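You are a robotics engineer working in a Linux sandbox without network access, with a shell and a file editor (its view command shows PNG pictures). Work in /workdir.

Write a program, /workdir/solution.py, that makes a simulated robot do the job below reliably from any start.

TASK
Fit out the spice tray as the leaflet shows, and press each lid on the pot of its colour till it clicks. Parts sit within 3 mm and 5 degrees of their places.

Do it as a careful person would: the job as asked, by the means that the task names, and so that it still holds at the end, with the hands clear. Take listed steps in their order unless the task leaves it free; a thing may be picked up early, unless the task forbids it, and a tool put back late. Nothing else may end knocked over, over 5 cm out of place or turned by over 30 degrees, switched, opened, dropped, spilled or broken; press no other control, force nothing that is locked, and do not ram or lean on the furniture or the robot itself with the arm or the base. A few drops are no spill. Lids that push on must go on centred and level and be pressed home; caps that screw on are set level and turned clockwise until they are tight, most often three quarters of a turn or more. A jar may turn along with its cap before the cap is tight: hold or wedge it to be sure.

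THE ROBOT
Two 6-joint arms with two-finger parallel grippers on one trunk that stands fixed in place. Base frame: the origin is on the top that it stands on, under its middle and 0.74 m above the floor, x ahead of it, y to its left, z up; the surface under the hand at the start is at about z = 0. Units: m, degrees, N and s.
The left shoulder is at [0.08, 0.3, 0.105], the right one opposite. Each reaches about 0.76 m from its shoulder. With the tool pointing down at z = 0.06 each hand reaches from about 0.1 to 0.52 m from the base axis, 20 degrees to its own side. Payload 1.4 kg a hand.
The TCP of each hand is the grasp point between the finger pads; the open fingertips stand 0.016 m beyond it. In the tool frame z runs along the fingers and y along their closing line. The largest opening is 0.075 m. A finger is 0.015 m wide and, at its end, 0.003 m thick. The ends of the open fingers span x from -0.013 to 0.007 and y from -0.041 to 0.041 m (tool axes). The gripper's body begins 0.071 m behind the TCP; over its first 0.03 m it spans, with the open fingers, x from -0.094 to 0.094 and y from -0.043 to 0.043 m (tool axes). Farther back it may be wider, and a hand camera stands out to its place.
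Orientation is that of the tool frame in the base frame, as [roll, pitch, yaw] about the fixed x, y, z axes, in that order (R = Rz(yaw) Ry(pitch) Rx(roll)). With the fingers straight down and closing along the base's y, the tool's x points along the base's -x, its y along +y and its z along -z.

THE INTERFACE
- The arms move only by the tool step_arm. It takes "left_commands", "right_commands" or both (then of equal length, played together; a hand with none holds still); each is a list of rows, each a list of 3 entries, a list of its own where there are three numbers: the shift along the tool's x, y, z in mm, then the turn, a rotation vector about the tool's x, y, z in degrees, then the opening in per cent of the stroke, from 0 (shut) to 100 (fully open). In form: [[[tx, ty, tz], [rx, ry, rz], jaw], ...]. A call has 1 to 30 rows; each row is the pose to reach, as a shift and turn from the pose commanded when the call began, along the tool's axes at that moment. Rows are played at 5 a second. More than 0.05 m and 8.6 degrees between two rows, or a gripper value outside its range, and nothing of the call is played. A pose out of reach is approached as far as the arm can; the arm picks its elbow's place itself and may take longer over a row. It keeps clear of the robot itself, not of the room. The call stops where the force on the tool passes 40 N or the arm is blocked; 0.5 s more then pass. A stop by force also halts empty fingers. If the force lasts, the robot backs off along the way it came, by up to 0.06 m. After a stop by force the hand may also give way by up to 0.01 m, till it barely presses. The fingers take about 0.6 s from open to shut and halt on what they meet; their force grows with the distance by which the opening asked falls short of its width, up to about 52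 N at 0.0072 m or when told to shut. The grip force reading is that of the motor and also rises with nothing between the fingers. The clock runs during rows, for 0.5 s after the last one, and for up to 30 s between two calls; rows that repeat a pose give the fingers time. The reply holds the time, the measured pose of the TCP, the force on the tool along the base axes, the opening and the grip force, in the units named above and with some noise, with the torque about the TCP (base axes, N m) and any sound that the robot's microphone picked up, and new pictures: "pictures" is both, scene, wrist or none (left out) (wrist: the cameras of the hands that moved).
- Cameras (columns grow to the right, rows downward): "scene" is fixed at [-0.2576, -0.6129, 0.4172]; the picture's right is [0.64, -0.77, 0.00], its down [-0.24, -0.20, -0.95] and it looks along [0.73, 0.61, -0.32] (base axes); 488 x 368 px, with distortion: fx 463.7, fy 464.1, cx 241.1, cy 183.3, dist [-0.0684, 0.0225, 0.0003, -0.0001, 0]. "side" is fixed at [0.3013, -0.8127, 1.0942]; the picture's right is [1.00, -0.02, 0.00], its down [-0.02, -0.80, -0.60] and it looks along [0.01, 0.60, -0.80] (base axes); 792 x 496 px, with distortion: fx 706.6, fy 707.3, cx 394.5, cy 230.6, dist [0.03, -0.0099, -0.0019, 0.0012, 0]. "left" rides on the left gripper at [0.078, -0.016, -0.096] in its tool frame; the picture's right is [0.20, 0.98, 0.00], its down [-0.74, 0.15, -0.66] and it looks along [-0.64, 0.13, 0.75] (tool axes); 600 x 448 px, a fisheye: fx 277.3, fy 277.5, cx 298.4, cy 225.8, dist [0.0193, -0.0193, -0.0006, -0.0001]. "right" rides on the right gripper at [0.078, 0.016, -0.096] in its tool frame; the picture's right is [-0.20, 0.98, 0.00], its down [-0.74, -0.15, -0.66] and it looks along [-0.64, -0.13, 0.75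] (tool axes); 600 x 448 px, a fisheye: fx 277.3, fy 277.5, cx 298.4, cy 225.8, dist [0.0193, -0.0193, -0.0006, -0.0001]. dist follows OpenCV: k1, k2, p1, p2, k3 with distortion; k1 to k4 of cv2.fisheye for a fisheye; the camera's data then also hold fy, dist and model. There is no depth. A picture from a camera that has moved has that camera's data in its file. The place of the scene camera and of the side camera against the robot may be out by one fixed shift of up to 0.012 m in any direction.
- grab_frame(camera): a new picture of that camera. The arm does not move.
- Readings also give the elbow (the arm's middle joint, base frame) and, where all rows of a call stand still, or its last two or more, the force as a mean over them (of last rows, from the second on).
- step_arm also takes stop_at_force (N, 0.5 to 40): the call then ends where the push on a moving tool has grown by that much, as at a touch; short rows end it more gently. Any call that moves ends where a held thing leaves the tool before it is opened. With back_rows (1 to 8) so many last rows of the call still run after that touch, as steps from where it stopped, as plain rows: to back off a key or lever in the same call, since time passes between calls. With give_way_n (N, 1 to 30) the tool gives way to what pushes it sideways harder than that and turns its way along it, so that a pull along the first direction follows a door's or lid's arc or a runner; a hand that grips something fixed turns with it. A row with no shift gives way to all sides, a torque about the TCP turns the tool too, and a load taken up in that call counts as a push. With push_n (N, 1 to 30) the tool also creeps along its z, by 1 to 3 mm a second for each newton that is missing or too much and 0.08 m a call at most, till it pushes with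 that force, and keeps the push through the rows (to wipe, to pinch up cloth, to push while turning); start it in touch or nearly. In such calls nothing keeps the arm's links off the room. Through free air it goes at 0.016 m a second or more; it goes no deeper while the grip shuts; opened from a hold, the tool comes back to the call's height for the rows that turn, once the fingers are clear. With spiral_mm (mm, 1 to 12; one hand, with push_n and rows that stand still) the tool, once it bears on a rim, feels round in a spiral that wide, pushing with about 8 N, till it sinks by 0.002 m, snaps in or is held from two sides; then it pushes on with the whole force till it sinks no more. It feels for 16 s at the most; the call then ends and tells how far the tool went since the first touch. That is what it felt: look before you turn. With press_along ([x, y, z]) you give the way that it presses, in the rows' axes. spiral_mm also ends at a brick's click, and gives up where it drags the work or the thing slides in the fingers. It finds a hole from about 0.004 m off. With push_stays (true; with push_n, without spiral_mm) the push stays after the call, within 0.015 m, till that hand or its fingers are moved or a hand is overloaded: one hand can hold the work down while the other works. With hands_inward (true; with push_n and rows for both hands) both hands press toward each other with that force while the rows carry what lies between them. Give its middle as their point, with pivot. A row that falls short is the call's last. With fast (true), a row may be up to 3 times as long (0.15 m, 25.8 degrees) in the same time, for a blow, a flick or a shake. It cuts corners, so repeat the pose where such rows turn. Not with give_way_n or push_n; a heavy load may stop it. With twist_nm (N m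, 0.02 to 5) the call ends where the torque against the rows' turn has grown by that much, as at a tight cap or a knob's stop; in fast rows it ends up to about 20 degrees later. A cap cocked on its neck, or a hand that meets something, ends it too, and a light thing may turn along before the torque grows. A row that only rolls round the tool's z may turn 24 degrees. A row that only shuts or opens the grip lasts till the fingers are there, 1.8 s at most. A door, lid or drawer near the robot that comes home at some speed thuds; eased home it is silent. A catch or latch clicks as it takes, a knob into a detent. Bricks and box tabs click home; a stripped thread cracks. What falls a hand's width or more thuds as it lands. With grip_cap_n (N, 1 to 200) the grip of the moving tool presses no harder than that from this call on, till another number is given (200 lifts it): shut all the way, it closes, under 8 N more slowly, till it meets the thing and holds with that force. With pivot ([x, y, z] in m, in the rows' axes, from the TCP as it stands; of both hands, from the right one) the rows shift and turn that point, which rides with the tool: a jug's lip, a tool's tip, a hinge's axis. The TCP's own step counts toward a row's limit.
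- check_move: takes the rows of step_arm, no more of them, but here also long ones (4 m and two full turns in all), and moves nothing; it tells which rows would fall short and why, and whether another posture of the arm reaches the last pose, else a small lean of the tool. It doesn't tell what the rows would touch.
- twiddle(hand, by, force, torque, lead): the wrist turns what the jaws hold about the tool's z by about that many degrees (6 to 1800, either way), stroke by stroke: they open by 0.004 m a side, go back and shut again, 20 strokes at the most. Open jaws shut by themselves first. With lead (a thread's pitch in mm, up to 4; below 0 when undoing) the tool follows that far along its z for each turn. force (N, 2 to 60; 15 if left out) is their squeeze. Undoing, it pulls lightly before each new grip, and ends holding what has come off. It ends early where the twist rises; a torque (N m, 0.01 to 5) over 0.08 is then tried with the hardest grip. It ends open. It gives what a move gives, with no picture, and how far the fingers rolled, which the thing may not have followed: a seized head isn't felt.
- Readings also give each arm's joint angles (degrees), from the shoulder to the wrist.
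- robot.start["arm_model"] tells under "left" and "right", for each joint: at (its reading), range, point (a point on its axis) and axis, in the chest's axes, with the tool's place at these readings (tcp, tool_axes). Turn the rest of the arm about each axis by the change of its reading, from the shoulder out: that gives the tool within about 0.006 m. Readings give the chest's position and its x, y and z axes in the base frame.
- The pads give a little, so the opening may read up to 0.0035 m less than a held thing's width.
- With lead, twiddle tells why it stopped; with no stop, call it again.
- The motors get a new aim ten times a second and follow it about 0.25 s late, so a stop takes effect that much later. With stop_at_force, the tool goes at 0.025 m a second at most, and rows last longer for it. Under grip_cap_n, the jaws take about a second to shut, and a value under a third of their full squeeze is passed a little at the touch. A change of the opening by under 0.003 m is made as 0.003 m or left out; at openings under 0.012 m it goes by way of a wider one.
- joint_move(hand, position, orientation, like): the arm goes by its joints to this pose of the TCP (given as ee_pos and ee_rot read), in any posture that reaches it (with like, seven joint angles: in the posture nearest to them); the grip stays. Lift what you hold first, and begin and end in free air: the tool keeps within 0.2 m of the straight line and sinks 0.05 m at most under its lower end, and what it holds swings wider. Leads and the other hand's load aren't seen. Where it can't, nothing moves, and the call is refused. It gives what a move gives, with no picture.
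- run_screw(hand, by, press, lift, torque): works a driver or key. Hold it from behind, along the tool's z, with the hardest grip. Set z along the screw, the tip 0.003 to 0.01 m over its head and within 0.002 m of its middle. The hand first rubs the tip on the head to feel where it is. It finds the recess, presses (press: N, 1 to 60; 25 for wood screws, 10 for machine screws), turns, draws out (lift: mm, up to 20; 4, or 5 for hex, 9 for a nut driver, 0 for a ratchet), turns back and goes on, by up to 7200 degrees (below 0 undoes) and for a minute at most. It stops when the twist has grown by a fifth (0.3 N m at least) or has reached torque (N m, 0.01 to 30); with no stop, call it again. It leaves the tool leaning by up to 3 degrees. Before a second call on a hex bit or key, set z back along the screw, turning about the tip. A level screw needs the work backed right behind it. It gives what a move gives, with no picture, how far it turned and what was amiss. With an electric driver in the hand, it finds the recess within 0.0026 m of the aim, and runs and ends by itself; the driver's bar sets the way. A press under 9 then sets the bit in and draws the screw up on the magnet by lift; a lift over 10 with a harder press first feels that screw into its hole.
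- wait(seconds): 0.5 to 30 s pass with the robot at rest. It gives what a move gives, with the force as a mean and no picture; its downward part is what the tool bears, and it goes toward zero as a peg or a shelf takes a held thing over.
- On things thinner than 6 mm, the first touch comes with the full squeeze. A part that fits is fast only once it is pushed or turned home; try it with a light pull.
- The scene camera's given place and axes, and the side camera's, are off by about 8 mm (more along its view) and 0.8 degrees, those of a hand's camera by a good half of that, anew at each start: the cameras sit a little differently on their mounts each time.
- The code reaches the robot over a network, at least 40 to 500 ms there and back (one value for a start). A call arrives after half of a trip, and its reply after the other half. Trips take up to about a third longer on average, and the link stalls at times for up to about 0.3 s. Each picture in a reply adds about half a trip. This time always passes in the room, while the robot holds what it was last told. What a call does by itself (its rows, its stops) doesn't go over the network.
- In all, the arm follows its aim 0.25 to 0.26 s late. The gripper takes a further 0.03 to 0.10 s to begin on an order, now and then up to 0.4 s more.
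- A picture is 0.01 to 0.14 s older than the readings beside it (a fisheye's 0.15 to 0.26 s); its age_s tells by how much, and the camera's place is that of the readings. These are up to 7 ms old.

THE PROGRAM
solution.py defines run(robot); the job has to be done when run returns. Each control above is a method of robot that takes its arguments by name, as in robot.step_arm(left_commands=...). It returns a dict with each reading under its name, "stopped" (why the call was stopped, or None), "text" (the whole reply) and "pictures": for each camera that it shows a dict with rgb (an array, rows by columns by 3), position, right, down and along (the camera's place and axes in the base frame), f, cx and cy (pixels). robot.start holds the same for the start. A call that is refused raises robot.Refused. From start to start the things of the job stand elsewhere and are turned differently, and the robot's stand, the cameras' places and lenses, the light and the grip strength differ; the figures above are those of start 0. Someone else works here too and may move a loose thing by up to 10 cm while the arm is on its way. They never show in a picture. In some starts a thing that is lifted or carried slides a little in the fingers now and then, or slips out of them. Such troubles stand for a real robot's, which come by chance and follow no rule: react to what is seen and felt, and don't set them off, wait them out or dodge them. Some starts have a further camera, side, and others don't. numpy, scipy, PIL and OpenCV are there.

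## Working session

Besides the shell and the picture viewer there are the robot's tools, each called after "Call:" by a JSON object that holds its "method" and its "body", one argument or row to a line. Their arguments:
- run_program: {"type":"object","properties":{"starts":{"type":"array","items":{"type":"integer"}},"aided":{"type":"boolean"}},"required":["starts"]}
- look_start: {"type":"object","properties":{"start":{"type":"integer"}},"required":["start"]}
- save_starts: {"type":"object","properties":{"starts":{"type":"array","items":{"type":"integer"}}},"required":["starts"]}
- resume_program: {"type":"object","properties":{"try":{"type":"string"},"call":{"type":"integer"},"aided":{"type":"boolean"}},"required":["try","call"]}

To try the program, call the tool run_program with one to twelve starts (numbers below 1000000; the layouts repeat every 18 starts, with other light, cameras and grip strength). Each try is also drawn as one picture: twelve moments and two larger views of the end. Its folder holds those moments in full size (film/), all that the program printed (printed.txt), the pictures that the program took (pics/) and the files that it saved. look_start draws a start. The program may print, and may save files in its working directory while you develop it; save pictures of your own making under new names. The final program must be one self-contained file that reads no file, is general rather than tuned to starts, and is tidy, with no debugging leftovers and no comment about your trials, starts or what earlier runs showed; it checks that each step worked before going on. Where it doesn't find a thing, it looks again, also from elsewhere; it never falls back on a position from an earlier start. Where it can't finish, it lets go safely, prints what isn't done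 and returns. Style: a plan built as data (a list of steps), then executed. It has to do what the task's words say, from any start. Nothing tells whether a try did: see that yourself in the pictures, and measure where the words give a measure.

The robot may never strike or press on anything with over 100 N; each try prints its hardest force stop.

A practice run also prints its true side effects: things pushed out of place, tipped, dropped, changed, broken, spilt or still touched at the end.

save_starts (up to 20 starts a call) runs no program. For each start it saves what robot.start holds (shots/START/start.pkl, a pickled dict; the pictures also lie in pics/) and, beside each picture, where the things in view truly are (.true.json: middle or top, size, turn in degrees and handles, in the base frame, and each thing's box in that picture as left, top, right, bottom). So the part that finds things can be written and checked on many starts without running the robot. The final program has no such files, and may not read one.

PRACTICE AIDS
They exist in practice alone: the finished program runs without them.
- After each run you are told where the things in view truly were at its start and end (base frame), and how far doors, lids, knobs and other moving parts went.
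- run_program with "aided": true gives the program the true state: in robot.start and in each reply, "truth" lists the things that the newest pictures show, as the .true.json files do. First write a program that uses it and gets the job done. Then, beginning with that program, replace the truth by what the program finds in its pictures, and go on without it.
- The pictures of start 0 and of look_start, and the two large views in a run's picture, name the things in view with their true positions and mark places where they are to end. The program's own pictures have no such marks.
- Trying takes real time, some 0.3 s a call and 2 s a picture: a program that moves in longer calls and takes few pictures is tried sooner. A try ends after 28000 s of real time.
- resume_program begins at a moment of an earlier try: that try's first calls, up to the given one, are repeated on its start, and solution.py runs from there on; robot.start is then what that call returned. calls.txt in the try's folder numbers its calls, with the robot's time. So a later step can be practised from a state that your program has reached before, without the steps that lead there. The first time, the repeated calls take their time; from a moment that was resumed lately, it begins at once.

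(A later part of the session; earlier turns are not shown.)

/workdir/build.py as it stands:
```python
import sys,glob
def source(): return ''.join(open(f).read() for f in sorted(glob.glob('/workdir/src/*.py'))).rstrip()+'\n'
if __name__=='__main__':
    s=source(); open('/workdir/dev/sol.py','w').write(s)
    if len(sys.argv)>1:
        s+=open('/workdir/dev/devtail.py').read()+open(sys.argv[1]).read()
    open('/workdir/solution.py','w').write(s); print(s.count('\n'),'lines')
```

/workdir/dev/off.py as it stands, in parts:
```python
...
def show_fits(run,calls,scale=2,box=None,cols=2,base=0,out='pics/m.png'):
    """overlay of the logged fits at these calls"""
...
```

```bash
cd /workdir && cat src/f_calibration.py src/g_planning.py; cat dev/devtail.py; cat dev/off.py
```

```text
# ---------------------------------------------------------------- calibration

def calibrate_camera(arm, picture):
    """Find where the camera truly sits on the hand, from the open fingers in its picture."""
    view = View(arm, picture)
    outlines = FINGER_OUTLINES if arm.outward > 0 else FINGER_OUTLINES[::-1]
    points, tangents = [], []
    for sign, corners in zip((1, -1), at_fingers(outlines, view.width)):
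        for a, b, count in zip(corners, corners[1:], (6, 18, 12, 2, 5, 22)):
            points += list(np.linspace(a, b, count + 2)[1:-1])
            tangents += [sign * unit(b - a)] * count
    points, tangents = np.array(points), np.array(tangents)

    grey = np.median(view.image[GREY_PATCH])
    bright = view.image.mean(2)
    dull = np.exp(-(np.ptp(view.image, axis=2) / (3 + 0.1 * bright)) ** 2)
    dark = (dull * np.clip(3 - bright / grey, 0, 1)).astype(np.float32)
    _, across = pixel_normals(view, inverse(arm.mount), points, tangents)
    shifts = np.stack(grid(*[np.arange(-17.5, 17.6, 1.25) * MM] * 3), -1)
    pixels = view.project(carry(inverse(arm.mount) @ shift(shifts), points))
    scores = (sample(dark, pixels - 2.5 * across) - sample(dark, pixels + 2.5 * across)).mean(1)
    tool, support = fit_edges([view], lambda *_: (points, tangents, None),
                              view.tool @ shift(shifts[scores.argmax()]), view.pose,
                              [5 * MM] * 3 + [0.4 * DEG] * 3, (3, 3, 2, 2, 1.5, 1.5))
    if support > 0.4:
        arm.mount = inverse(tool) @ view.pose
    return support > 0.4


def calibrate_joints(arms, sightings):
    """Find the joints' offsets from sightings of the level tray; return the tray's pose.

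    A sighting is a view and the tray's pose in the frame of its camera.
    """
    def tray_pose(values):
        return shift([*values[:2], 0]) @ turn(Z, values[2])

    def misfit(values):
        for arm, offsets in zip(arms, values[3:].reshape(-1, 6)):
            arm.offsets = offsets
        errors = np.array([to_step(inverse(tray_pose(values)) @ view.pose @ seen)
                           for view, seen in sightings]) / np.repeat([0.8 * MM, 0.3 * DEG], 3)
        return np.r_[errors.ravel() / (1 + errors.ravel() ** 2 / 9) ** 0.25, values[3:] / (1.5 * DEG)]

    first = sightings[0][0].pose @ sightings[0][1]
    guess = np.r_[origin(first)[:2], heading(first[:3, 0]), np.zeros(6 * len(arms))]
    values = least_squares(misfit, guess).x
    LOG("calibration", np.sqrt(np.mean(misfit(values) ** 2)), abs(misfit(values)).max(), values[3:] / DEG)
    if np.mean(misfit(values) ** 2) > 4:
        misfit(guess)
        raise Setback("the sightings of the tray do not agree")
    return tray_pose(values)


# ---------------------------------------------------------------- planning grasps and ways

PINCH = np.array([-1, 0, 10]) * MM      # the point between the pads that is put on a thing
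HOVER = 35 * MM
SLANT = 22 * MM                         # how much lower a divider's far end goes in than its near end

# The ways to hold each kind of thing: the width between the pads, the place along and up the
# thing (all mm), the largest tilt of the hand against it (degrees) and a cost.
HOLDS = {
    "pot": [(44, 0, 36.5, 20, 0), (44, 0, 38.5, 50, 0.5), (44, 0, 30, 180, 2)],
    "lid": [(14, 0, 17.5, 20, 0), (14, 0, 19.5, 40, 0.5), (44, 0, 7, 180, 6)],
    "long divider": [(4, -12, 20, 40, 0)],
    "short divider": [(4, -24, 21, 40, 0)]}


@dataclass
class Grasp:
    arm: Arm
    width: float            # of the thing between the pads
    hold: np.ndarray        # the tool's pose in the thing's frame
    pose: np.ndarray        # the thing's pose, turned so that the hold lies as planned
    direct: bool            # whether the thing can go straight to its place
    cost: float


def gaps_to(things, points):
    """The least distance of each set of points from the things, up to 30 mm."""
    gaps = np.full(points.shape[:-1], 30 * MM)
    for thing in things:
        near = norm(points - thing.centre) < thing.radius + 30 * MM
        if near.any():
            local = carry(inverse(thing.pose), points[near])
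            if thing.kind == "tray":
                distance = np.min([solid.distance(local) for solid in thing.solids], 0)
            else:
                distance = thing.distance(local)
            gaps[near] = np.minimum(gaps[near], distance)
    return np.minimum(gaps, points[..., 2]).min(-1)


def excess(value, limit, scale):
    return (np.maximum(value - limit, 0) / scale) ** 2


def reach_cost(arm, poses, way):
    """The cost of poses and of backing off from them by a shift; infinite out of reach."""
    margin = np.minimum(arm.margin(poses), arm.margin(shift(way) @ poses))
    cost = (excess(-margin, -12 * DEG, 6 * DEG) + (arm.chain.solve(poses)[..., 5] / 2) ** 2
            + (tilt_of(poses @ FINGERS_DOWN) / (45 * DEG)) ** 2)
    leeway = 2 * DEG if arm.load else 0
    return np.where((margin > 3 * DEG - leeway) & (tilt_of(poses @ FINGERS_DOWN) < 62 * DEG + leeway),
                    cost, np.inf)


def room_cost(arm, poses, way, width, close, others):
    """The cost of crowding other things at poses and on the way back from them.

    The hand is meant to come close to some things; it only must not touch those.
    """
    points = arm.outline(poses, width)
    points = np.concatenate([points + share * way[..., None, :] for share in (0, 0.4, 1)], -2)
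    gaps, narrows = gaps_to(others, points), gaps_to(close, points)
    beyond = 0
    for board in (thing for thing in others if thing.kind == "board"):
        outside = points[..., 1] * np.sign(board.centre[1]) - abs(board.centre[1]) - 0.245
        beyond += 10 * np.any((outside > 0) & (points[..., 2] < 0.1), -1)
    cost = excess(-gaps, -14 * MM, 6 * MM) + excess(-narrows, -2.5 * MM, 1.5 * MM) + beyond
    leeway = 2 * MM if arm.load else 0
    return np.where((gaps > 2 * MM - leeway) & (narrows > 1 * MM - leeway), cost, np.inf)


def best_poses(arm, poses, way, width, close, others, cost=0):
    """For each row of a table of tool poses: the cost of its best pose, and which that is."""
    way = way + 0 * origin(poses)
    cost = cost + reach_cost(arm, poses, way)
    total, rows = np.full(cost.shape, np.inf), np.arange(len(cost))[:, None]
    for batch in np.array_split(np.argsort(cost, 1), max(1, cost.shape[1] // 8), 1):
        due = np.zeros(cost.shape, bool)
        due[rows, batch] = cost[rows, batch] < total.min(1, keepdims=True)
        if due.any():
            total[due] = cost[due] + room_cost(arm, poses[due], way[due], width, close, others)
    return total.min(1), total.argmin(1)


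def spins(thing, count):
    """The turns about its own axis that leave a thing as it is."""
    count = count if thing.round else 2
    return turn(Z, np.arange(count) * 2 * np.pi / count)


def nearest_spin(thing, pose, like):
    """Of the poses that look like the given one, the one turned most like another."""
    options = pose @ spins(thing, 720)
    return options[np.argmax(options[:, :3, 0] @ like[:3, 0] + options[:, :3, 1] @ like[:3, 1])]


def open_width(width):
    """How far the fingers open to take a thing of a width, and how far to let it go."""
    return width + 16 * MM, max(width + 5 * MM, 16 * MM)


def best_puts(arm, thing, holds, width, goals, close, others):
    """For each hold: the cost of setting a thing down at the best of the goals, and that goal."""
    poses, costs = goals
    if not thing.round:
        slanted = poses @ shift(HOVER * Z) @ turn(Y, SLANT / thing.radius / 2)
        costs = costs + reach_cost(arm, slanted @ holds[:, None], 0 * Z)
    cost, choice = best_poses(arm, poses @ holds[:, None], HOVER * Z, open_width(width)[1],
                              close, others, costs)
    return cost, poses[choice]


def best_grasp(arms, thing, goals, close, others, direct):
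    """The best way to take a thing so that it can be set down at one of the goals, or None."""
    options, turned = [], thing.pose @ spins(thing, 36)
    for arm in arms:
        for width, x, z, limit, cost in HOLDS[thing.kind][:2 if direct else None]:
            tilts = np.arange(-limit, limit + 1, 10 if thing.round else 5) * DEG
            holds = shift([x * MM, 0, z * MM]) @ turn(Y, tilts) @ FINGERS_DOWN @ shift(-PINCH)
            poses = turned @ holds[:, None]
            costs, spin = best_poses(arm, poses, -HOVER * poses[..., :3, 2], open_width(width * MM)[0],
                                     [thing], close + others)
            costs += cost + direct * (tilts / (25 * DEG)) ** 2
            able = np.isfinite(costs)
            if able.any():
                costs[able] += best_puts(arm, thing, holds[able], width * MM, goals, close, others)[0]
                best = costs.argmin()
                options.append(Grasp(arm, width * MM, holds[best], turned[spin[best]], direct,
                                     costs[best]))
    return min((grasp for grasp in options if grasp.cost < np.inf), key=lambda grasp: grasp.cost,
               default=None)


def resting_goals(arms, thing, others):
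    """Poses in which a thing may be set aside on a free, flat spot, and their costs.

    Spots that both arms reach well come first.  A thing that cannot be stood up in one go
    is laid down so that the next grasp can do it.
    """
    boards = [other for other in others if other.kind == "board"]
    spots = np.stack(grid(np.arange(0.16, 0.42, 0.015), np.arange(-0.42, 0.42, 0.015), [0.0]), -1)
    patches = spots[:, None] + thing.radius * 1.2 * np.r_[Tube.circle(1, 0.4), [0 * Z]]
    on_board = np.array([gaps_to(boards, patch[:, None] + 10 * MM * Z) < 0 for patch in patches])
    levels = BOARD_TOP * on_board.all(1)
    room = gaps_to([other for other in others if other.kind != "board"],
                   patches + (levels[:, None, None] + 25 * MM) * Z)
    radii = np.array([norm(spots - arm.chain.base) for arm in arms])
    costs = (excess(radii.max(0), 0.3, 0.15) + excess(-radii.min(0), -0.25, 0.05)
             + excess(-room, -25 * MM, 10 * MM))
    costs[(on_board.any(1) != on_board.all(1)) | (room < 4 * MM)] = np.inf
    poses, prices = [], []
    for _ in range(4):
        best = costs.argmin()
        for tilt, price in RELEASES[thing.kind]:
            for sign in {1, 1 - 2 * (tilt > 0)}:
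                turns = turn(Z, np.arange(18) * 20 * DEG) @ turn(Y, sign * tilt * DEG)
                options = thing.rested(shift(spots[best]) @ turns @ shift(-thing.middle), levels[best])
                homeward = unit(arms[radii[:, best].argmin()].chain.base - spots[best])
                poses.append(options)
                prices.append(costs[best] + price + (tilt >= 90) * 8 * (1 - options[:, :3, 2] @ homeward))
        costs[norm(spots - spots[best]) < 0.07] = np.inf
    return np.concatenate(poses), np.concatenate(prices)


# The tilts (degrees) at which each kind of thing may be let go, and their costs.
RELEASES = {"pot": [(0, 0), (12, 1), (24, 4), (90, 25)],
            "lid": [(0, 0), (15, 0.7), (30, 2.5), (45, 6), (60, 12)],
            "long divider": [(0, 0)], "short divider": [(0, 0)]}
SAFE_HEIGHT = 80 * MM


def route_to(arm, pose, opening, others):
    """A way to a pose on which the shoulder lifts the hand and its load over everything."""
    joints = np.linspace(arm.joints + arm.offsets, arm.chain.solve(pose), 21)
    if norm(origin(pose) - origin(arm.pose)) < 20 * MM and np.ptp(joints, axis=0).max() < 15 * DEG:
        return np.array([arm.pose, pose])
    lifts = np.arange(0, 42, 3) * DEG
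    raised = joints[:, None] - lifts[:, None] * np.eye(6)[1]
    poses = arm.chain.forward(raised)
    points = arm.outline(poses, max(opening, arm.width))
    if arm.load:
        points = np.concatenate([points, carry(poses @ arm.grip, arm.load.corners)], -2)
    slack = np.minimum(gaps_to(others, points) - 15 * MM, points[..., 2].min(-1) - SAFE_HEIGHT)
    slack[arm.chain.margin(raised - arm.offsets) < np.minimum(
        arm.chain.margin(joints - arm.offsets), 2 * DEG)[:, None] - 1e-6] = -1
    lift = lifts[np.minimum(slack, 0).argmax(1)]
    lift = np.max(lift - 1.5 * DEG * abs(np.arange(21) - np.arange(21)[:, None]), 1)
    joints = np.r_[joints[:1], joints - lift[:, None] * np.eye(6)[1], joints[-1:]]
    return arm.chain.forward(joints)




# ======== development only ========
import pickle as _pickle, time as _time, os as _os, types as _types, glob as _glob
np.set_printoptions(precision=2, suppress=True, linewidth=200)
class _Proxy:
    def __init__(s, robot):
        s._r = robot; s.start = robot.start; s.Refused = robot.Refused; s.n = 0
        s.f = open('log.pk', 'wb'); _pickle.dump(('start', {}, robot.start), s.f)
        s.last = robot.start; DEV['robot'] = s
    def __getattr__(s, name):
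        def call(**kw):
            r = getattr(s._r, name)(**kw); s.n += 1; s.last = r
            _pickle.dump((name, kw, r), s.f); s.f.flush()
            if r.get('truth'): TRUTH.update({(t['name'] if t['name'] != 'short divider' else t['name'] + str(i)): t for i, t in enumerate(r['truth'])})
            return r
        return call
TRUTH = {}; DEV = {}
class _P(_pickle.Pickler):
    def persistent_id(s, o):
        if isinstance(o, _Proxy): return ('robot',)
        if isinstance(o, (type, _types.FunctionType)) and globals().get(o.__name__) is o: return ('g', o.__name__)
        if isinstance(o, View): return ('none',)
        if isinstance(o, dict) and 'pictures' in o and 'clock' in o and o['pictures']: return ('v', {k: v for k, v in o.items() if k != 'pictures'})
class _U(_pickle.Unpickler):
    def persistent_load(s, p): return DEV.get('robot') if p[0] == 'robot' else globals()[p[1]] if p[0] == 'g' else p[1] if p[0] == 'v' else None
def checkpoint(tag, state):
    n = DEV['robot'].n
    with open('ck_%s_%d.pk' % (tag, n), 'wb') as f: _P(f).dump((n, state))
    LOG('checkpoint', tag)
def restore(run, tag):
    f = sorted(_glob.glob('/workdir/runs/%s*/ck_%s_*.pk' % (run, tag)))[0]
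    n, state = _U(open(f, 'rb')).load()
    if DEV.get('robot'): DEV['robot'].n = n
    b = state[0]
    for t in b.parts + [b.tray]:
        new = make_tray() if t.kind == 'tray' else make_pot(t.colour) if t.kind == 'pot' else make_lid(t.colour) if t.kind == 'lid' else make_divider(t.kind)
        for k, v in new.__dict__.items():
            if k not in ('pose', 'merit', 'placed') or k not in t.__dict__: setattr(t, k, v)
    for t in b.fixtures:
        for so in t.solids: so.blunt = False
    return state
def md(s): return np.r_[s[:3] / MM, s[3:] / DEG]
def LOG(*a):
    r = DEV['robot']
    with open('dev.txt', 'a') as f: print('[%d t%.0f]' % (r.n, r.last.get('clock', 0)), *a, file=f)
def overlay(v, items, scale=2, box=None, g=.75):
    a = (255 * (np.clip(v.image, 0, 255) / 255) ** g).astype(np.uint8); x0, y0, x1, y1 = box or (0, 0, 600, 448)
    x0 = max(0, x0); y0 = max(0, y0)
    a = cv2.resize(a[y0:y1, x0:x1], None, fx=scale, fy=scale, interpolation=cv2.INTER_CUBIC)
    for th, pose, oth in items:
        p, _, _ = visible_edges(v, th, pose, oth)
        for u in v.project(carry(inverse(v.pose) @ pose, p)) if len(p) else ():
            c = (int(round((u[0] - x0 + .5) * scale - .5)), int(round((u[1] - y0 + .5) * scale - .5))); cv2.circle(a, c, 1 if scale > 2 else 0, (0, 255, 255), -1)
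    return a
def note(what, thing, view, pose, *scores):
    if 'robot' not in DEV: return
    if what in ('stock', 'find'):
        if what == 'stock' and pose is None: return
        LOG(what, thing.name, None if pose is None else (origin(pose @ shift(thing.middle)) / MM).round(0), None if pose is None else 'tilt %.0f' % (tilt_of(pose) / DEG), np.array(scores)); return
    before = view.tool @ view.arm.grip if what == 'load' else thing.pose
    anchor = frame(view.tool[:3, :3] if what == 'load' else np.eye(3), origin(before @ shift(thing.middle)))
    LOG(what, thing.name, view.arm.side[0], 'moved', md(to_step(inverse(anchor) @ pose @ inverse(before) @ anchor)).round(1), 'z %.1f tilt %.1f' % (pose[2, 3] / MM, tilt_of(pose) / DEG), np.array(scores))
    with open('fits.pk', 'ab') as f: _pickle.dump((DEV['robot'].n, what, thing.name, view.arm.side, view.pose, view.tool, before, pose, scores), f)
def MARK(bench, plan):
    if 'robot' in DEV: checkpoint('s%d' % (21 - len(plan)), (bench, plan))
def carry_on(robot, run, k, stop=99):
    robot = _Proxy(robot); bench, plan = restore(run, 's%d' % k); plan = plan[-(21 - k):]
    MARK(bench, plan)
    while plan and 21 - len(plan) < stop and persist(bench, plan[0].skill, plan[0]):
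        plan.pop(0); MARK(bench, plan)
    persist(bench, withdraw)
_run = run
def run(robot): _run(_Proxy(robot))
"""offline helpers"""
import sys,os; sys.path[:0]=['/workdir','/workdir/dev']; os.chdir('/workdir')
import build; _t='/tmp/sol%d.py'%os.getpid(); open(_t,'w').write(build.source()); os.replace(_t,'/tmp/sol.py'); sys.path.insert(0,'/tmp')
from sol import *
import sol
from tools import *
np.set_printoptions(precision=2,suppress=True,linewidth=180)
class Fake:
    def __init__(s,start): s.start=start
def setup(run,cal=True):
    L=plog(run); rb=Fake(L[0][2]); arms={h:Arm(rb,h) for h in ('left','right')}
    for h,a in arms.items():
        if cal and not calibrate_camera(a,rb.start['pictures'][h]): print('finger fit failed',run,h)
    return L,arms
def view_at(L,arms,i,h=None):
    r=L[i][2]; h=h or [k for k in r['pictures'] if k in arms][0]; arms[h].reply=r; return View(arms[h],r['pictures'][h])
def all_views(L,arms): return [view_at(L,arms,i,h) for i in range(1,len(L)) for h in arms if h in (L[i][2].get('pictures') or {})]
def make(t):
    n=t['name'].split()
    if n[-1]=='tray': th=make_tray()
    elif n[-1]=='divider': th=make_divider(t['name'])
    elif n[-1]=='pot': th=make_pot(n[0])
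    elif n[-1]=='lid': th=make_lid(n[0])
    else: return None
    th.pose=shift(t['centre'])@turn(Z,t['yaw']*DEG)@shift(-th.middle); th.t=t; return th
def overlay(v,items,scale=2,box=None,g=.75):
    a=(255*(np.clip(v.image,0,255)/255)**g).astype(np.uint8); x0,y0,x1,y1=box or (0,0,600,448)
    x0=max(0,x0);y0=max(0,y0)
    a=cv2.resize(a[y0:y1,x0:x1],None,fx=scale,fy=scale,interpolation=cv2.INTER_CUBIC)
    for th,pose in items:
        p,_,_=visible_edges(v,th,pose,[])
        for u in v.project(carry(inverse(v.pose)@pose,p)):
            c=(int(round((u[0]-x0+.5)*scale-.5)),int(round((u[1]-y0+.5)*scale-.5))); cv2.circle(a,c,1 if scale>2 else 0,(0,255,255),-1)
    return a
def around(v,th,pose,r=60):
    u=v.project(origin(inverse(v.pose)@pose@shift(th.middle))); u=np.clip(u,[r,r],[600-r,448-r]).astype(int); return (u[0]-r,u[1]-r,u[0]+r,u[1]+r)
def mmdeg(s): return np.r_[s[:3]/MM,s[3:]/DEG]
RUNS=['007_start%d'%s for s in (20,21,22,23,24,26,30,31,32,33,34,35)]
_g=sol.__dict__; exec(open('/workdir/dev/devtail.py').read(),_g)
restore=_g['restore']; md=_g['md']; overlay2=_g['overlay']
def fits(run):
    f=open(glob.glob(f'/workdir/runs/{run}*/fits.pk')[0],'rb'); L=[]
    while True:
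        try: L.append(pickle.load(f))
        except Exception: return L
def thing_named(n):
    w=n.split(); return make_tray() if n=='tray' else make_divider(n) if w[-1]=='divider' else make_pot(w[0]) if w[-1]=='pot' else make_lid(w[0])
def show_fits(run,calls,scale=2,box=None,cols=2,base=0,out='pics/m.png'):
    """overlay of the logged fits at these calls"""
    L=plog(run); F=fits(run); ims=[]
    ck=sorted(glob.glob(f'/workdir/runs/{run}*/ck_*'))
    bench=_g['_U'](open(ck[0],'rb')).load()[1][0]
    for n in calls:
        fs=[f for f in F if f[0]==n]; r=L[n-base][2]; side=[k for k in r['pictures'] if k in('left','right')][0]
        arm=[a for a in bench.arms if a.side==side][0]; arm.reply=r; arm.load=None; v=View(arm,r['pictures'][side]); items=[]
        for f in fs:
            th=thing_named(f[2]); th.pose=v.pose@inverse(f[4])@f[7]
            if f[1]=='load': arm.load=th
            items.append(th)
        im=overlay2(v,[(t,t.pose,[o for o in items if o is not t]) for t in items],scale,box)
        cv2.putText(im,str(n),(5,18),0,.6,(255,255,0),2); ims.append(im)
    mosaic(ims,cols,out)
def logged(run,base,sel=None):
    """(view, thing at logged pose in view's world, what, n) of logged fits"""
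    L=plog(run); ck=sorted(glob.glob(f'/workdir/runs/{run}*/ck_*')); bench=_g['_U'](open(ck[0],'rb')).load()[1][0]; last=None
    for f in fits(run):
        if sel and not sel(f): continue
        if last!=f[0]:
            i=f[0]-base; r=L[i][2]; arm=[a for a in bench.arms if a.side==f[3]][0]; arm.reply=r if 'clock' in r and f[3]+'_ee_pos' in r else L[i-1][2]; v=View(arm,r['pictures'][f[3]]); last=f[0]
        th=thing_named(f[2]); th.pose=v.pose@inverse(f[4])@f[7]; arm.load=th if f[1]=='load' else None
        yield v,th,f[1],f[0]
_g['LOG']=lambda *a: None
```

```bash
cd /workdir && ls runs | tail -12 && grep -n -E "CORNERS|SETBACK|DEPTH|checkpoint|press|MISS|load" runs/026_start44/dev.txt | cut -c1-170 | head -70
```

```text
023_start0
024_start0
025_start36
025_start38
025_start40
025_start41
026_start42
026_start43
026_start44
026_start45
026_start46
026_start47
17:[16 t52] checkpoint s0
22:[22 t93] load long divider l moved [-0.2 -0.1  1.4  0.   1.  -0. ] z 47.8 tilt 2.1 [0.9]
24:[23 t97] load long divider l moved [ 0.6  0.  -1.1  0.   0.3  0. ] z 51.3 tilt 0.2 [1.]
27:[24 t100] load long divider l moved [-0.2  0.  -0.2 -0.  -0.2  0. ] z 42.6 tilt 6.8 [1.]
30:[24 t100] CORNERS near [-7.96 -1.3  16.22] far [-8.68 -1.82 -4.  ]
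31:[25 t103] load long divider l moved [ 0.1 -0.   0.2 -0.   0.2 -0. ] z 42.5 tilt 8.5 [0.98]
34:[25 t103] CORNERS near [-3.14  0.09 19.16] far [-4.09 -0.38 -6.74]
35:[26 t109] load long divider l moved [ 0.   0.  -0.2  0.   0.  -0. ] z 41.4 tilt 8.0 [0.94]
38:[26 t109] CORNERS near [ 0.44  0.99 17.16] far [-0.28  0.49 -7.3 ]
39:[27 t111] load long divider l moved [ 0.  -0.   0.1 -0.   0.2 -0. ] z 32.7 tilt 4.6 [0.95]
42:[27 t111] CORNERS near [-0.48  1.28  3.15] far [ -0.13   0.5  -11.43]
43:[28 t114] load long divider l moved [-0.   0.  -0.2 -0.  -0.1  0. ] z 36.7 tilt 1.5 [0.95]
46:[28 t114] CORNERS near [-0.5   1.15  3.04] far [-0.52  0.75 -2.  ]
47:[30 t123] load long divider l moved [-0.1  0.  -0.3  0.  -0.8  0. ] z 34.7 tilt 1.2 [1.]
50:[30 t123] CORNERS near [ 3.35  0.05 -2.99] far [ 3.32  1.24 -0.18]
51:[32 t132] load long divider l moved [ 0.  -0.  -0.1  0.  -0.1 -0. ] z 35.4 tilt 0.7 [1.]
54:[32 t132] CORNERS near [ 4.95 -0.82 -1.92] far [ 4.93  0.35 -0.18]
55:[34 t144] load long divider l moved [-0.   0.  -0.1 -0.  -0.2  0. ] z 35.6 tilt 0.8 [1.]
58:[34 t144] CORNERS near [ 6.52  1.2  -1.52] far [ 6.51  0.92 -0.15]
59:[36 t156] load long divider l moved [-0.1 -0.  -0.1  0.  -0.4 -0. ] z 34.4 tilt 1.7 [0.98]
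62:[36 t156] CORNERS near [ 7.74 -1.15 -4.39] far [ 7.68 -0.14  0.41]
63:[38 t161] press 3 [ 0.8 -0.7  7.7] False [ -6.86  -1.2  -11.59   0.46  -2.13  -0.52]
65:[39 t162] DEPTH 13.722922095037953
66:[41 t167] press 5 [-0.9  1.8  9.4] False [ -6.93  -0.53 -12.06   0.16  -2.17  -0.82]
68:[42 t169] DEPTH 13.600653569536323
69:[44 t174] press 8 [-0.6  0.2 12.4] False [ -6.95   0.2  -11.9   -0.01  -2.08  -1.04]
71:[45 t175] DEPTH 13.419140869292772
72:[46 t179] SETBACK the long divider does not go fully down
73:[48 t181] load long divider l moved [-0.7  0.   0.8 -0.  -4.2 -0. ] z 25.9 tilt 4.8 [0.91]
75:[49 t184] load long divider l moved [-0.7 -0.  -0.6  0.  -1.2  0. ] z 38.5 tilt 2.6 [0.89]
78:[50 t187] load long divider l moved [-0.1  0.  -0.8 -0.  -1.1  0. ] z 39.4 tilt 6.6 [0.92]
81:[50 t187] CORNERS near [-7.55  0.26 12.45] far [-7.87  0.02 -6.93]
82:[51 t190] load long divider l moved [ 0.1 -0.  -0.2 -0.  -0.2  0. ] z 42.0 tilt 8.4 [0.95]
85:[51 t190] CORNERS near [-3.34 -0.19 18.32] far [-4.19 -0.89 -6.92]
86:[52 t196] load long divider l moved [ 0.  -0.  -0.1  0.   0.2 -0. ] z 41.2 tilt 8.6 [0.98]
89:[52 t196] CORNERS near [ 0.73  1.55 17.78] far [-0.01  0.4  -8.37]
90:[53 t198] load long divider l moved [ 0.   0.   0.1 -0.   0.1 -0. ] z 32.2 tilt 4.9 [0.95]
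93:[53 t198] CORNERS near [-0.46  0.87  3.17] far [ -0.07   0.44 -12.11]
94:[54 t201] load long divider l moved [-0.1 -0.  -0.  -0.   0.2  0. ] z 27.4 tilt 1.9 [0.95]
97:[54 t201] CORNERS near [-0.2  -0.13 -5.98] far [  0.15   0.37 -12.43]
98:[56 t206] press 3 [ 2.6 -0.8  4.6] False [ 0.3  -0.62 -1.63  0.44  0.53 -0.16]
100:[57 t207] DEPTH 2.172681169292318
101:[59 t212] press 5 [0.9 0.2 5.9] False [ 0.24 -0.05 -0.49  0.61  0.61 -0.21]
103:[60 t214] DEPTH 0.8779557081840567
104:[61 t215] press 0 [-0.7  1.3  2.1] False [-0.39  0.27 -1.64  0.62  0.62 -0.19]
107:[63 t218] MISS long divider [-0.18  0.16  0.  ] [ 0.7 -0.3  0.1]
108:[63 t218] checkpoint s1
113:[68 t230] load short divider l moved [-2.7 -0.1  3.3  0.  -0.6 -0. ] z 49.2 tilt 1.5 [0.94]
115:[69 t233] load short divider l moved [ 1.3  0.1 -0.3  0.   0.6  0. ] z 50.3 tilt 0.9 [0.74]
118:[70 t236] load short divider l moved [ 1.4 -0.   4.5  0.   5.1  0. ] z 38.0 tilt 16.0 [0.81]
121:[70 t236] CORNERS near [-8.97  0.52 17.21] far [ -9.47   0.9  -14.1 ]
122:[71 t240] load short divider l moved [ 0.  -0.  -0.1 -0.   0.7 -0. ] z 37.6 tilt 13.1 [0.81]
125:[71 t240] CORNERS near [-0.68 -0.5  13.94] far [ -0.91  -0.12 -12.3 ]
126:[72 t242] load short divider l moved [ 0.8  0.  -0.  -0.   0.1 -0. ] z 31.6 tilt 6.9 [0.89]
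129:[72 t242] CORNERS near [-2.21 -1.3   1.81] far [ -1.61  -0.17 -11.99]
130:[73 t246] load short divider l moved [-0.5 -0.   0.1  0.  -0.1 -0. ] z 35.3 tilt 1.8 [0.97]
133:[73 t246] CORNERS near [-0.52 -1.47  1.37] far [-0.51 -0.26 -2.17]
134:[75 t258] load short divider l moved [ 0.8  0.   0.1 -0.   0.7  0. ] z 27.6 tilt 1.1 [0.84]
137:[75 t258] CORNERS near [ 4.61 -0.19 -8.04] far [ 4.7  -1.26 -9.28]
138:[77 t263] press 3 [-0.6  0.7  6.5] False [-6.43  1.92 -4.9   0.08 -1.9   1.26]
140:[78 t264] DEPTH 7.732469140498521
141:[80 t269] press 5 [-1.9  2.9  6.6] False [-5.63  1.98 -4.9   0.86 -2.68  2.08]
143:[81 t271] DEPTH 7.302277459314819
144:[83 t276] press 8 [-1.8  4.2  8.1] False [-5.43  2.79 -4.72  0.95 -3.19  3.41]
146:[84 t277] DEPTH 6.833363395804726
147:[85 t280] SETBACK the short divider does not go fully down
148:[87 t283] load short divider l moved [ -5.8   0.1  -9.   -0.  -21.4   0. ] z 45.4 tilt 25.2 [0.6]
151:[88 t288] load short divider l moved [ 0.6 -0.   1.  -0.   5.9 -0. ] z 47.5 tilt 6.5 [0.81]
152:[92 t294] SETBACK the short divider is not held as it has to be
173:[114 t387] load short divider l moved [-1.4 -0.1  2.   0.   1.3 -0. ] z 52.4 tilt 2.0 [0.89]
```

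```bash
cd /workdir && for s in 42 43 44 45 46 47; do echo == $s; grep -E "SETBACK|checkpoint s(0|1|2|3|9|15|21)$" runs/026_start$s/dev.txt | cut -c1-130 | head -30; done
```

```text
== 42
[16 t49] checkpoint s0
[19 t91] SETBACK the long divider cannot be grasped
[54 t220] checkpoint s1
[71 t262] checkpoint s2
[91 t306] checkpoint s3
[191 t515] SETBACK the orange pot is not seen in its place
[215 t607] SETBACK the orange pot is not in sight
[235 t707] SETBACK the orange pot is not in sight
[255 t817] SETBACK the orange pot is not in sight
[275 t922] SETBACK the orange pot is not in sight
[295 t1020] SETBACK the orange pot is not in sight
== 43
[16 t51] checkpoint s0
[39 t138] checkpoint s1
[56 t184] checkpoint s2
[76 t238] checkpoint s3
[184 t483] checkpoint s9
[301 t723] SETBACK row 1 steps farther than a row can; nothing moved
[305 t730] SETBACK row 1 steps farther than a row can; nothing moved
[318 t747] SETBACK the fingers missed the orange lid
[334 t774] SETBACK the fingers missed the orange lid
[341 t786] SETBACK row 1 steps farther than a row can; nothing moved
[345 t791] SETBACK row 1 steps farther than a row can; nothing moved
== 44
[16 t52] checkpoint s0
[46 t179] SETBACK the long divider does not go fully down
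[63 t218] checkpoint s1
[85 t280] SETBACK the short divider does not go fully down
[92 t294] SETBACK the short divider is not held as it has to be
[130 t430] SETBACK the short divider does not go fully down
[133 t436] SETBACK the short divider has slipped
[165 t563] SETBACK the short divider is not in sight
[191 t711] SETBACK the short divider is not in sight
== 45
[16 t52] checkpoint s0
[38 t142] checkpoint s1
[40 t148] SETBACK the short divider is not where it was
[65 t217] SETBACK the short divider does not go fully down
[82 t256] SETBACK the short divider does not go fully down
[104 t326] SETBACK the short divider does not go fully down
[111 t339] SETBACK the short divider is not held as it has to be
[149 t479] SETBACK the short divider does not go fully down
== 46
[16 t46] checkpoint s0
[32 t98] checkpoint s1
[55 t159] SETBACK the short divider does not go fully down
[72 t194] SETBACK the short divider does not go fully down
[79 t206] SETBACK the short divider is not held as it has to be
[100 t254] checkpoint s2
[117 t292] checkpoint s3
[216 t474] checkpoint s9
[333 t677] SETBACK the fingers missed the orange lid
[359 t719] SETBACK the orange lid has not gone into its pot
[373 t741] SETBACK the orange lid has not gone into its pot
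[389 t763] SETBACK the orange lid has not gone into its pot
[399 t780] SETBACK the orange lid has not gone into its pot
[415 t802] SETBACK the orange lid has not gone into its pot
== 47
[16 t52] checkpoint s0
[33 t110] checkpoint s1
[51 t154] checkpoint s2
[68 t198] checkpoint s3
[162 t392] checkpoint s9
[196 t465] SETBACK the tray is not where it was
[202 t488] SETBACK the tray is not in sight
[207 t505] SETBACK the tray is not in sight
[213 t524] SETBACK the tray is not in sight
[219 t543] SETBACK the tray is not in sight
[224 t560] SETBACK the tray is not in sight
```

```bash
cd /workdir && for s in 42 43 45 46 47; do echo == $s; awk '/checkpoint s3$/{exit} {print}' runs/026_start$s/dev.txt | grep -E "CORNERS|SETBACK|DEPTH|checkpoint|grasp miss" | cut -c1-110 | sed 's/CORNERS//' | head -42; done
```

```text
== 42
[16 t49] checkpoint s0
[19 t91] SETBACK the long divider cannot be grasped
[39 t180] grasp miss [-1.01  0.    0.11  0.    0.1   0.  ] width 0.003 58.6
[42 t188]  near [-8.06 -0.33 16.52] far [-8.81  0.17 -4.42]
[43 t191]  near [-3.22  1.86 16.31] far [-3.85  0.92 -7.29]
[44 t197]  near [ 0.08  0.74 11.07] far [  0.21   0.04 -13.16]
[45 t199]  near [-0.3   1.53  2.99] far [  0.2    0.02 -13.51]
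[46 t202]  near [-0.44  1.89  1.58] far [-0.38  0.67 -4.92]
[48 t210]  near [  0.46   0.42 -10.21] far [  0.63  -0.33 -12.88]
[51 t216] DEPTH -0.001989624695640659
[54 t220] checkpoint s1
[58 t229] grasp miss [-0.07  0.   -0.01  0.    0.07  0.  ] width 0.0032 58.9
[61 t237]  near [-7.86  1.24 13.37] far [-8.27  1.52 -9.42]
[62 t240]  near [-2.92 -0.75 14.85] far [-3.53  0.61 -9.46]
[63 t246]  near [ 1.43 -1.19 15.37] far [ 0.67 -0.13 -8.23]
[64 t248]  near [ 0.31 -1.09  1.48] far [  0.83  -0.26 -11.14]
[65 t251]  near [-0.07 -0.01 -9.77] far [  0.34   0.1  -13.75]
[68 t258] DEPTH -0.5084277231187964
[71 t262] checkpoint s2
[78 t273] grasp miss [-0.17  0.   -0.96  0.    0.05  0.  ] width 0.0032 58.7
[81 t281]  near [-7.67  0.8  15.01] far [-8.43  1.26 -7.39]
[82 t284]  near [-3.08 -0.1  16.09] far [-3.9   0.91 -8.88]
[83 t289]  near [ 0.82 -0.96 15.08] far [ 0.2  -0.02 -9.64]
[84 t292]  near [-0.28 -1.01  1.02] far [  0.41  -0.33 -12.72]
[85 t295]  near [-0.11 -0.07 -8.6 ] far [  0.27   0.5  -12.74]
[88 t301] DEPTH 0.09387052283828161
== 43
[16 t51] checkpoint s0
[23 t101] grasp miss [-0.8   0.    0.61  0.   -0.1   0.  ] width 0.003 57.1
[26 t108]  near [-8.05  1.24 16.19] far [-8.79  2.36 -3.3 ]
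[27 t111]  near [-3.08 -0.03 16.96] far [-3.79  1.33 -7.13]
[28 t117]  near [ 0.72 -0.91 16.09] far [ 0.19  0.06 -8.89]
[29 t119]  near [-0.07 -0.95  3.6 ] far [  0.28   0.05 -11.61]
[30 t122]  near [-0.32 -0.47 -6.49] far [  0.17   0.13 -14.43]
[33 t128] DEPTH 2.211318491748931
[36 t134] DEPTH 0.7101746437355861
[39 t138] checkpoint s1
[43 t150] grasp miss [ 0.43  0.    0.25  0.   -0.25  0.  ] width 0.0033 57.1
[46 t159]  near [-5.14 -1.11 17.01] far [-6.39 -1.26 -2.03]
[47 t162]  near [-3.12 -0.26 17.84] far [-4.4  -1.34 -5.66]
[48 t168]  near [ 0.51  0.82 17.21] far [-0.55  0.77 -7.63]
[49 t170]  near [-0.84  1.07  3.2 ] far [ -0.41   0.61 -10.51]
[50 t174]  near [-1.04  0.26 -7.66] far [ -0.57   0.01 -12.94]
[53 t179] DEPTH 1.1838130705714602
[56 t184] checkpoint s2
[63 t205] grasp miss [-0.91  0.    0.45  0.   -0.03  0.  ] width 0.0033 57.3
[66 t214]  near [-5.75 -1.51 15.28] far [-6.65 -1.24 -5.59]
[67 t217]  near [-3.36  0.55 17.23] far [-4.47 -0.14 -6.96]
[68 t223]  near [ 0.26  0.67 17.02] far [-0.79  0.83 -7.33]
[69 t225]  near [-0.89  1.09  2.34] far [-0.5   0.86 -9.77]
[70 t228]  near [-1.01  0.04 -6.66] far [ -0.6    0.04 -11.75]
[73 t234] DEPTH 1.2629855273432948
== 45
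[16 t52] checkpoint s0
[20 t94] grasp miss [ 0.51  0.    0.31  0.   -0.3   0.  ] width 0.0034 51.6
[23 t102]  near [-8.46 -1.51 13.23] far [-8.91 -2.56 -4.76]
[24 t105]  near [-3.5  -1.05 17.43] far [-4.25 -1.94 -7.11]
[25 t111]  near [ 0.23  0.56 18.14] far [-0.55  0.38 -7.98]
[26 t113]  near [-0.63  1.18  4.27] far [ -0.32   0.25 -11.24]
[27 t116]  near [-0.74  1.04  3.1 ] far [-0.76  0.49 -1.55]
[29 t125]  near [-0.94 -0.25 -6.28] far [ -0.54   0.4  -13.31]
[32 t130] DEPTH 2.929272584517261
[35 t137] DEPTH 1.6952058188440393
[38 t142] checkpoint s1
[40 t148] SETBACK the short divider is not where it was
[48 t170] grasp miss [1.45 0.   1.56 0.   0.25 0.  ] width 0.0032 51.7
[51 t181]  near [-5.7   1.02 17.66] far [-6.83  0.31 -7.75]
[52 t183]  near [-5.42 -1.19 15.1 ] far [ -5.67  -0.54 -13.59]
[53 t189]  near [-1.89 -0.01 12.76] far [ -1.66   0.46 -15.15]
[54 t191]  near [-2.34 -0.76  1.3 ] far [ -1.69   0.34 -12.45]
[55 t195]  near [ 1.34 -0.46 -7.98] far [  1.73  -0.38 -12.34]
[58 t201] DEPTH 7.769077285986272
[61 t207] DEPTH 6.719467264896046
[64 t213] DEPTH 6.686322871365293
[65 t217] SETBACK the short divider does not go fully down
[69 t225]  near [-7.33 -0.02 16.04] far [-8.34 -0.26 -5.49]
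[70 t228]  near [ 4.92 -0.57 13.51] far [ 4.25 -0.72 -5.44]
[71 t230]  near [ 6.23 -1.86  0.81] far [  6.68  -2.14 -10.21]
[72 t234]  near [ 3.62 -0.55 -8.37] far [  4.06  -0.23 -13.11]
[75 t240] DEPTH 6.748068230033572
[78 t246] DEPTH 6.353086068686212
[81 t253] DEPTH 5.965474632307855
[82 t256] SETBACK the short divider does not go fully down
[86 t265]  near [-7.72  0.22 14.5 ] far [-8.38  0.02 -7.99]
[87 t268]  near [ 7.42 -0.82 11.32] far [ 7.28 -1.12  9.85]
[90 t281]  near [ 5.8   7.19 13.54] far [ 5.31  8.2  -8.77]
[91 t284]  near [21.73  4.19 -5.49] far [23.05  3.86 18.43]
[92 t291]  near [5.82 4.44 4.02] far [5.84 4.12 4.69]
[94 t304]  near [ 5.37  3.5  -5.37] far [ 5.3   4.07 -3.48]
[97 t310] DEPTH 22.361481197073676
[100 t316] DEPTH 22.319364261592327
[103 t322] DEPTH 21.859776564835308
[104 t326] SETBACK the short divider does not go fully down
[111 t339] SETBACK the short divider is not held as it has to be
[132 t431] grasp miss [-0.32  0.   -2.07  0.   -0.01  0.  ] width 0.0034 52.2
== 46
[16 t46] checkpoint s0
[20 t73] grasp miss [-0.85  0.    1.1   0.    0.32  0.  ] width 0.0032 51.0
[23 t80]  near [-9.06 -1.15 15.97] far [-9.75 -1.38 -4.5 ]
[24 t83]  near [ 0.26  0.33 14.53] far [-0.22  0.26 -7.02]
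[25 t85]  near [-0.49  1.51  3.98] far [ -0.12   0.27 -12.  ]
[26 t88]  near [-0.35  0.08 -7.57] far [ -0.02  -0.33 -13.04]
[29 t94] DEPTH 1.3591810900730603
[32 t98] checkpoint s1
[36 t106] grasp miss [ 0.07  0.   -0.68  0.    0.    0.  ] width 0.0032 50.7
[39 t113]  near [-7.59  1.49 18.01] far [-8.88  2.12 -6.04]
[40 t116]  near [-3.46  0.49 15.87] far [-4.19  1.23 -9.61]
[41 t121]  near [ 0.52 -1.11 14.81] far [  0.    -0.45 -10.47]
[42 t123]  near [-0.65 -1.23  1.36] far [  0.15  -0.44 -13.73]
[43 t126]  near [-0.09 -1.27  0.84] far [-0.04 -0.42 -3.33]
[45 t138]  near [ 2.34 -0.38 -3.85] far [ 2.45  0.27 -6.45]
[48 t143] DEPTH 8.402183998866102
[51 t149] DEPTH 7.950556081437946
[54 t156] DEPTH 7.265511006451138
[55 t159] SETBACK the short divider does not go fully down
[59 t166]  near [-5.71  0.16 15.81] far [-6.68 -0.21 -5.65]
[60 t168]  near [ 4.22  1.   14.33] far [ 3.51  0.81 -6.73]
[61 t170]  near [ 5.07 -0.14  3.21] far [ 5.27  0.34 -7.47]
[62 t174]  near [ 6.9  -0.47 -5.98] far [ 6.93 -0.7  -6.6 ]
[65 t179] DEPTH 8.166126265789819
[68 t185] DEPTH 7.791438033230044
[71 t191] DEPTH 7.347905392482982
[72 t194] SETBACK the short divider does not go fully down
[79 t206] SETBACK the short divider is not held as it has to be
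[88 t230] grasp miss [-0.08  0.    0.15  0.   -0.1   0.  ] width 0.0034 51.1
[91 t238]  near [-5.61 -0.76 14.76] far [-6.41 -0.88 -6.08]
[92 t240]  near [ 0.88  0.03 14.93] far [ 0.2  -0.51 -8.57]
[93 t242]  near [-0.09 -0.49  2.55] far [  0.38  -0.2  -10.75]
[94 t245]  near [-0.39 -0.03 -7.68] far [  0.    -0.16 -12.16]
[97 t250] DEPTH -0.01785228299787267
[100 t254] checkpoint s2
[105 t266] grasp miss [ 0.33  0.   -0.35  0.   -0.11  0.  ] width 0.0034 51.0
[108 t274]  near [-7.55  0.01 16.13] far [-8.55  0.24 -5.89]
[109 t277]  near [-0.11 -0.46 14.86] far [-0.81 -0.14 -8.1 ]
[110 t279]  near [-1.39 -0.84  1.71] far [ -0.75  -0.52 -12.35]
[111 t282]  near [-1.45 -0.31 -8.42] far [ -0.95  -0.27 -13.6 ]
[114 t288] DEPTH 0.5293638281985458
== 47
[16 t52] checkpoint s0
[21 t81] grasp miss [ 0.28  0.   -0.95  0.   -0.07  0.  ] width 0.0031 49.3
[24 t89]  near [-9.62 -0.17 12.82] far [-9.86  0.18 -9.3 ]
[25 t92]  near [ 1.07 -0.12 16.54] far [ 0.35  0.11 -5.53]
[26 t94]  near [ 0.17 -0.55  3.23] far [ 0.41 -0.19 -9.61]
[27 t97]  near [ 0.04 -0.04 -7.3 ] far [  0.34  -0.17 -12.47]
[30 t105] DEPTH 0.4046463498554225
[33 t110] checkpoint s1
[38 t119] grasp miss [ 0.81  0.    0.73  0.   -0.1   0.  ] width 0.0032 49.9
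[41 t128]  near [-7.14  0.55 12.3 ] far [-7.44  0.97 -9.38]
[42 t131]  near [-2.37 -1.01 20.36] far [-4.14 -1.7  -3.58]
[43 t136]  near [ 1.75  1.29 20.42] far [-0.06  0.57 -2.79]
[44 t139]  near [-0.34  0.61  4.44] far [-0.03  0.4  -9.59]
[45 t143]  near [-0.33  0.35 -6.4 ] far [  0.03  -0.2  -11.13]
[48 t149] DEPTH 0.7847668851283088
[51 t154] checkpoint s2
[55 t164] grasp miss [-0.74  0.    0.44  0.    0.11  0.  ] width 0.0032 50.0
[58 t173]  near [-7.82 -0.76 13.9 ] far [-8.33 -0.71 -9.01]
[59 t176]  near [-3.2  -1.47 17.01] far [-4.2  -2.18 -8.13]
[60 t181]  near [ 0.82  0.56 16.78] far [-0.19  0.22 -7.53]
[61 t184]  near [-0.68  1.23  1.88] far [ -0.07   0.54 -12.02]
[62 t187]  near [-0.47  0.2  -9.06] far [  0.    -0.05 -13.81]
[65 t194] DEPTH 0.1343145223360776
```

```bash
cd /workdir && sed -n '/checkpoint s1$/,/SETBACK/p' runs/026_start46/dev.txt | cut -c1-150 | grep -v CORNERS | head -50; python - <<'E'
import sys; sys.path.insert(0,'dev')
from off import *
show_fits('026_start46',[41,43,45,48],scale=2,box=(130,40,480,400),cols=2)
E
```

```text
[32 t98] checkpoint s1
[32 t98] plan short divider ('left', np.float64(1.4))
[33 t102] confirm short divider l moved [ 3.1  0.3  0.8 -0.1  0.8 -0.2] z 22.5 tilt 0.6 [0.9  0.47]
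[34 t104] confirm short divider l moved [-0.1 -1.5 -0.3 -0.2  0.  -0.4] z 22.2 tilt 0.7 [0.89 0.48]
[36 t106] grasp miss [ 0.07  0.   -0.68  0.    0.    0.  ] width 0.0032 50.7
[37 t107] load short divider l moved [-2.  -0.1  2.9 -0.  -1.8 -0. ] z 52.3 tilt 2.5 [0.95]
[37 t107] put 0.9225631286745442
[38 t110] load short divider l moved [0.4 0.  1.8 0.  1.7 0. ] z 51.5 tilt 1.5 [1.]
[38 t110] tray tray l moved [-0.5 -0.9 -0.8 -0.2  0.   0.2] z 2.2 tilt 0.3 [0.89]
[38 t110] measure [-0.56 -0.64 41.37  0.14  1.76 -0.59] F [-0.3  0.3 -0.1]
[39 t113] load short divider l moved [0.3 0.  1.1 0.  1.4 0. ] z 44.6 tilt 11.9 [1.]
[39 t113] tray tray l moved [-0.6  0.   0.5  0.1 -0.2 -0.1] z 2.6 tilt 0.2 [0.92]
[39 t113] measure [-8.87  1.81 33.98  0.07 12.08  0.31] F [-1.3  0.2 -0.7]
[40 t116] load short divider l moved [0.1 0.  0.4 0.  0.4 0. ] z 42.0 tilt 12.4 [1.]
[40 t116] tray tray l moved [-1.3 -0.6  0.2 -0.2 -0.  -0.1] z 2.8 tilt 0.4 [0.92]
[40 t116] measure [-4.89  0.86 31.13 -0.43 12.8   0.42] F [0.4 0.1 0. ]
[41 t121] load short divider l moved [-0.1 -0.   0.7 -0.   0.5 -0. ] z 41.0 tilt 12.4 [1.]
[41 t121] tray tray l moved [1.4 0.4 0.  0.  0.2 0. ] z 2.9 tilt 0.3 [0.9]
[41 t121] measure [-0.89 -0.78 30.17  0.38 12.7   0.29] F [0.1 1.7 0.5]
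[42 t123] load short divider l moved [ 0.1  0.   0.4  0.   0.7 -0. ] z 32.5 tilt 7.2 [1.]
[42 t123] tray tray l moved [-0.4 -0.8 -0.1 -0.   0.  -0. ] z 2.8 tilt 0.4 [0.9]
[42 t123] measure [-1.15 -0.84 21.81 -0.04  7.54  0.39] F [ 0.4 -0.8  0.1]
[43 t126] load short divider l moved [-0.2 -0.   0.6  0.   0.5 -0. ] z 36.5 tilt 1.9 [0.97]
[43 t126] tray tray l moved [ 0.3 -0.1 -1.   0.2  0.1 -0. ] z 1.8 tilt 0.3 [0.91]
[43 t126] measure [-0.13 -0.85 26.76  0.44  2.08  0.42] F [ 0.6 -0.3  4.8]
[45 t138] load short divider l moved [ 0.5  0.  -0.1  0.   1.1  0. ] z 32.8 tilt 1.2 [0.85]
[45 t138] tray tray l moved [-0.1 -0.9  0.2  0.1 -0.1 -1.1] z 2.0 tilt 0.2 [0.92]
[45 t138] measure [ 2.32 -0.06 22.85 -0.27  1.29  0.33] F [-0.8  0.1  1.3]
[47 t142] press 3 [-0.9  2.   6.2] False [-5.37  0.58 -6.71  0.88 -2.14  1.25]
[48 t143] tray tray l moved [-0.1 -0.9 -0.2 -0.1  0.1 -0.3] z 1.8 tilt 0.3 [0.93]
[48 t143] DEPTH 8.402183998866102
[50 t148] press 5 [-1.4  2.7  7. ] False [-6.98  1.01 -5.91  1.88 -3.29  2.44]
[51 t149] tray tray l moved [ 0.3 -2.2  0.   0.   0.1 -0.9] z 1.8 tilt 0.3 [0.88]
[51 t149] DEPTH 7.950556081437946
[53 t154] press 8 [-2.7  3.1  6.7] False [-17.47   6.48  -1.45   2.09  -6.65   6.33]
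[54 t156] tray tray l moved [  4.3 -11.5   0.2  -0.   -0.   -4.7] z 2.0 tilt 0.3 [0.91]
[54 t156] DEPTH 7.265511006451138
[55 t159] SETBACK the short divider does not go fully down
```

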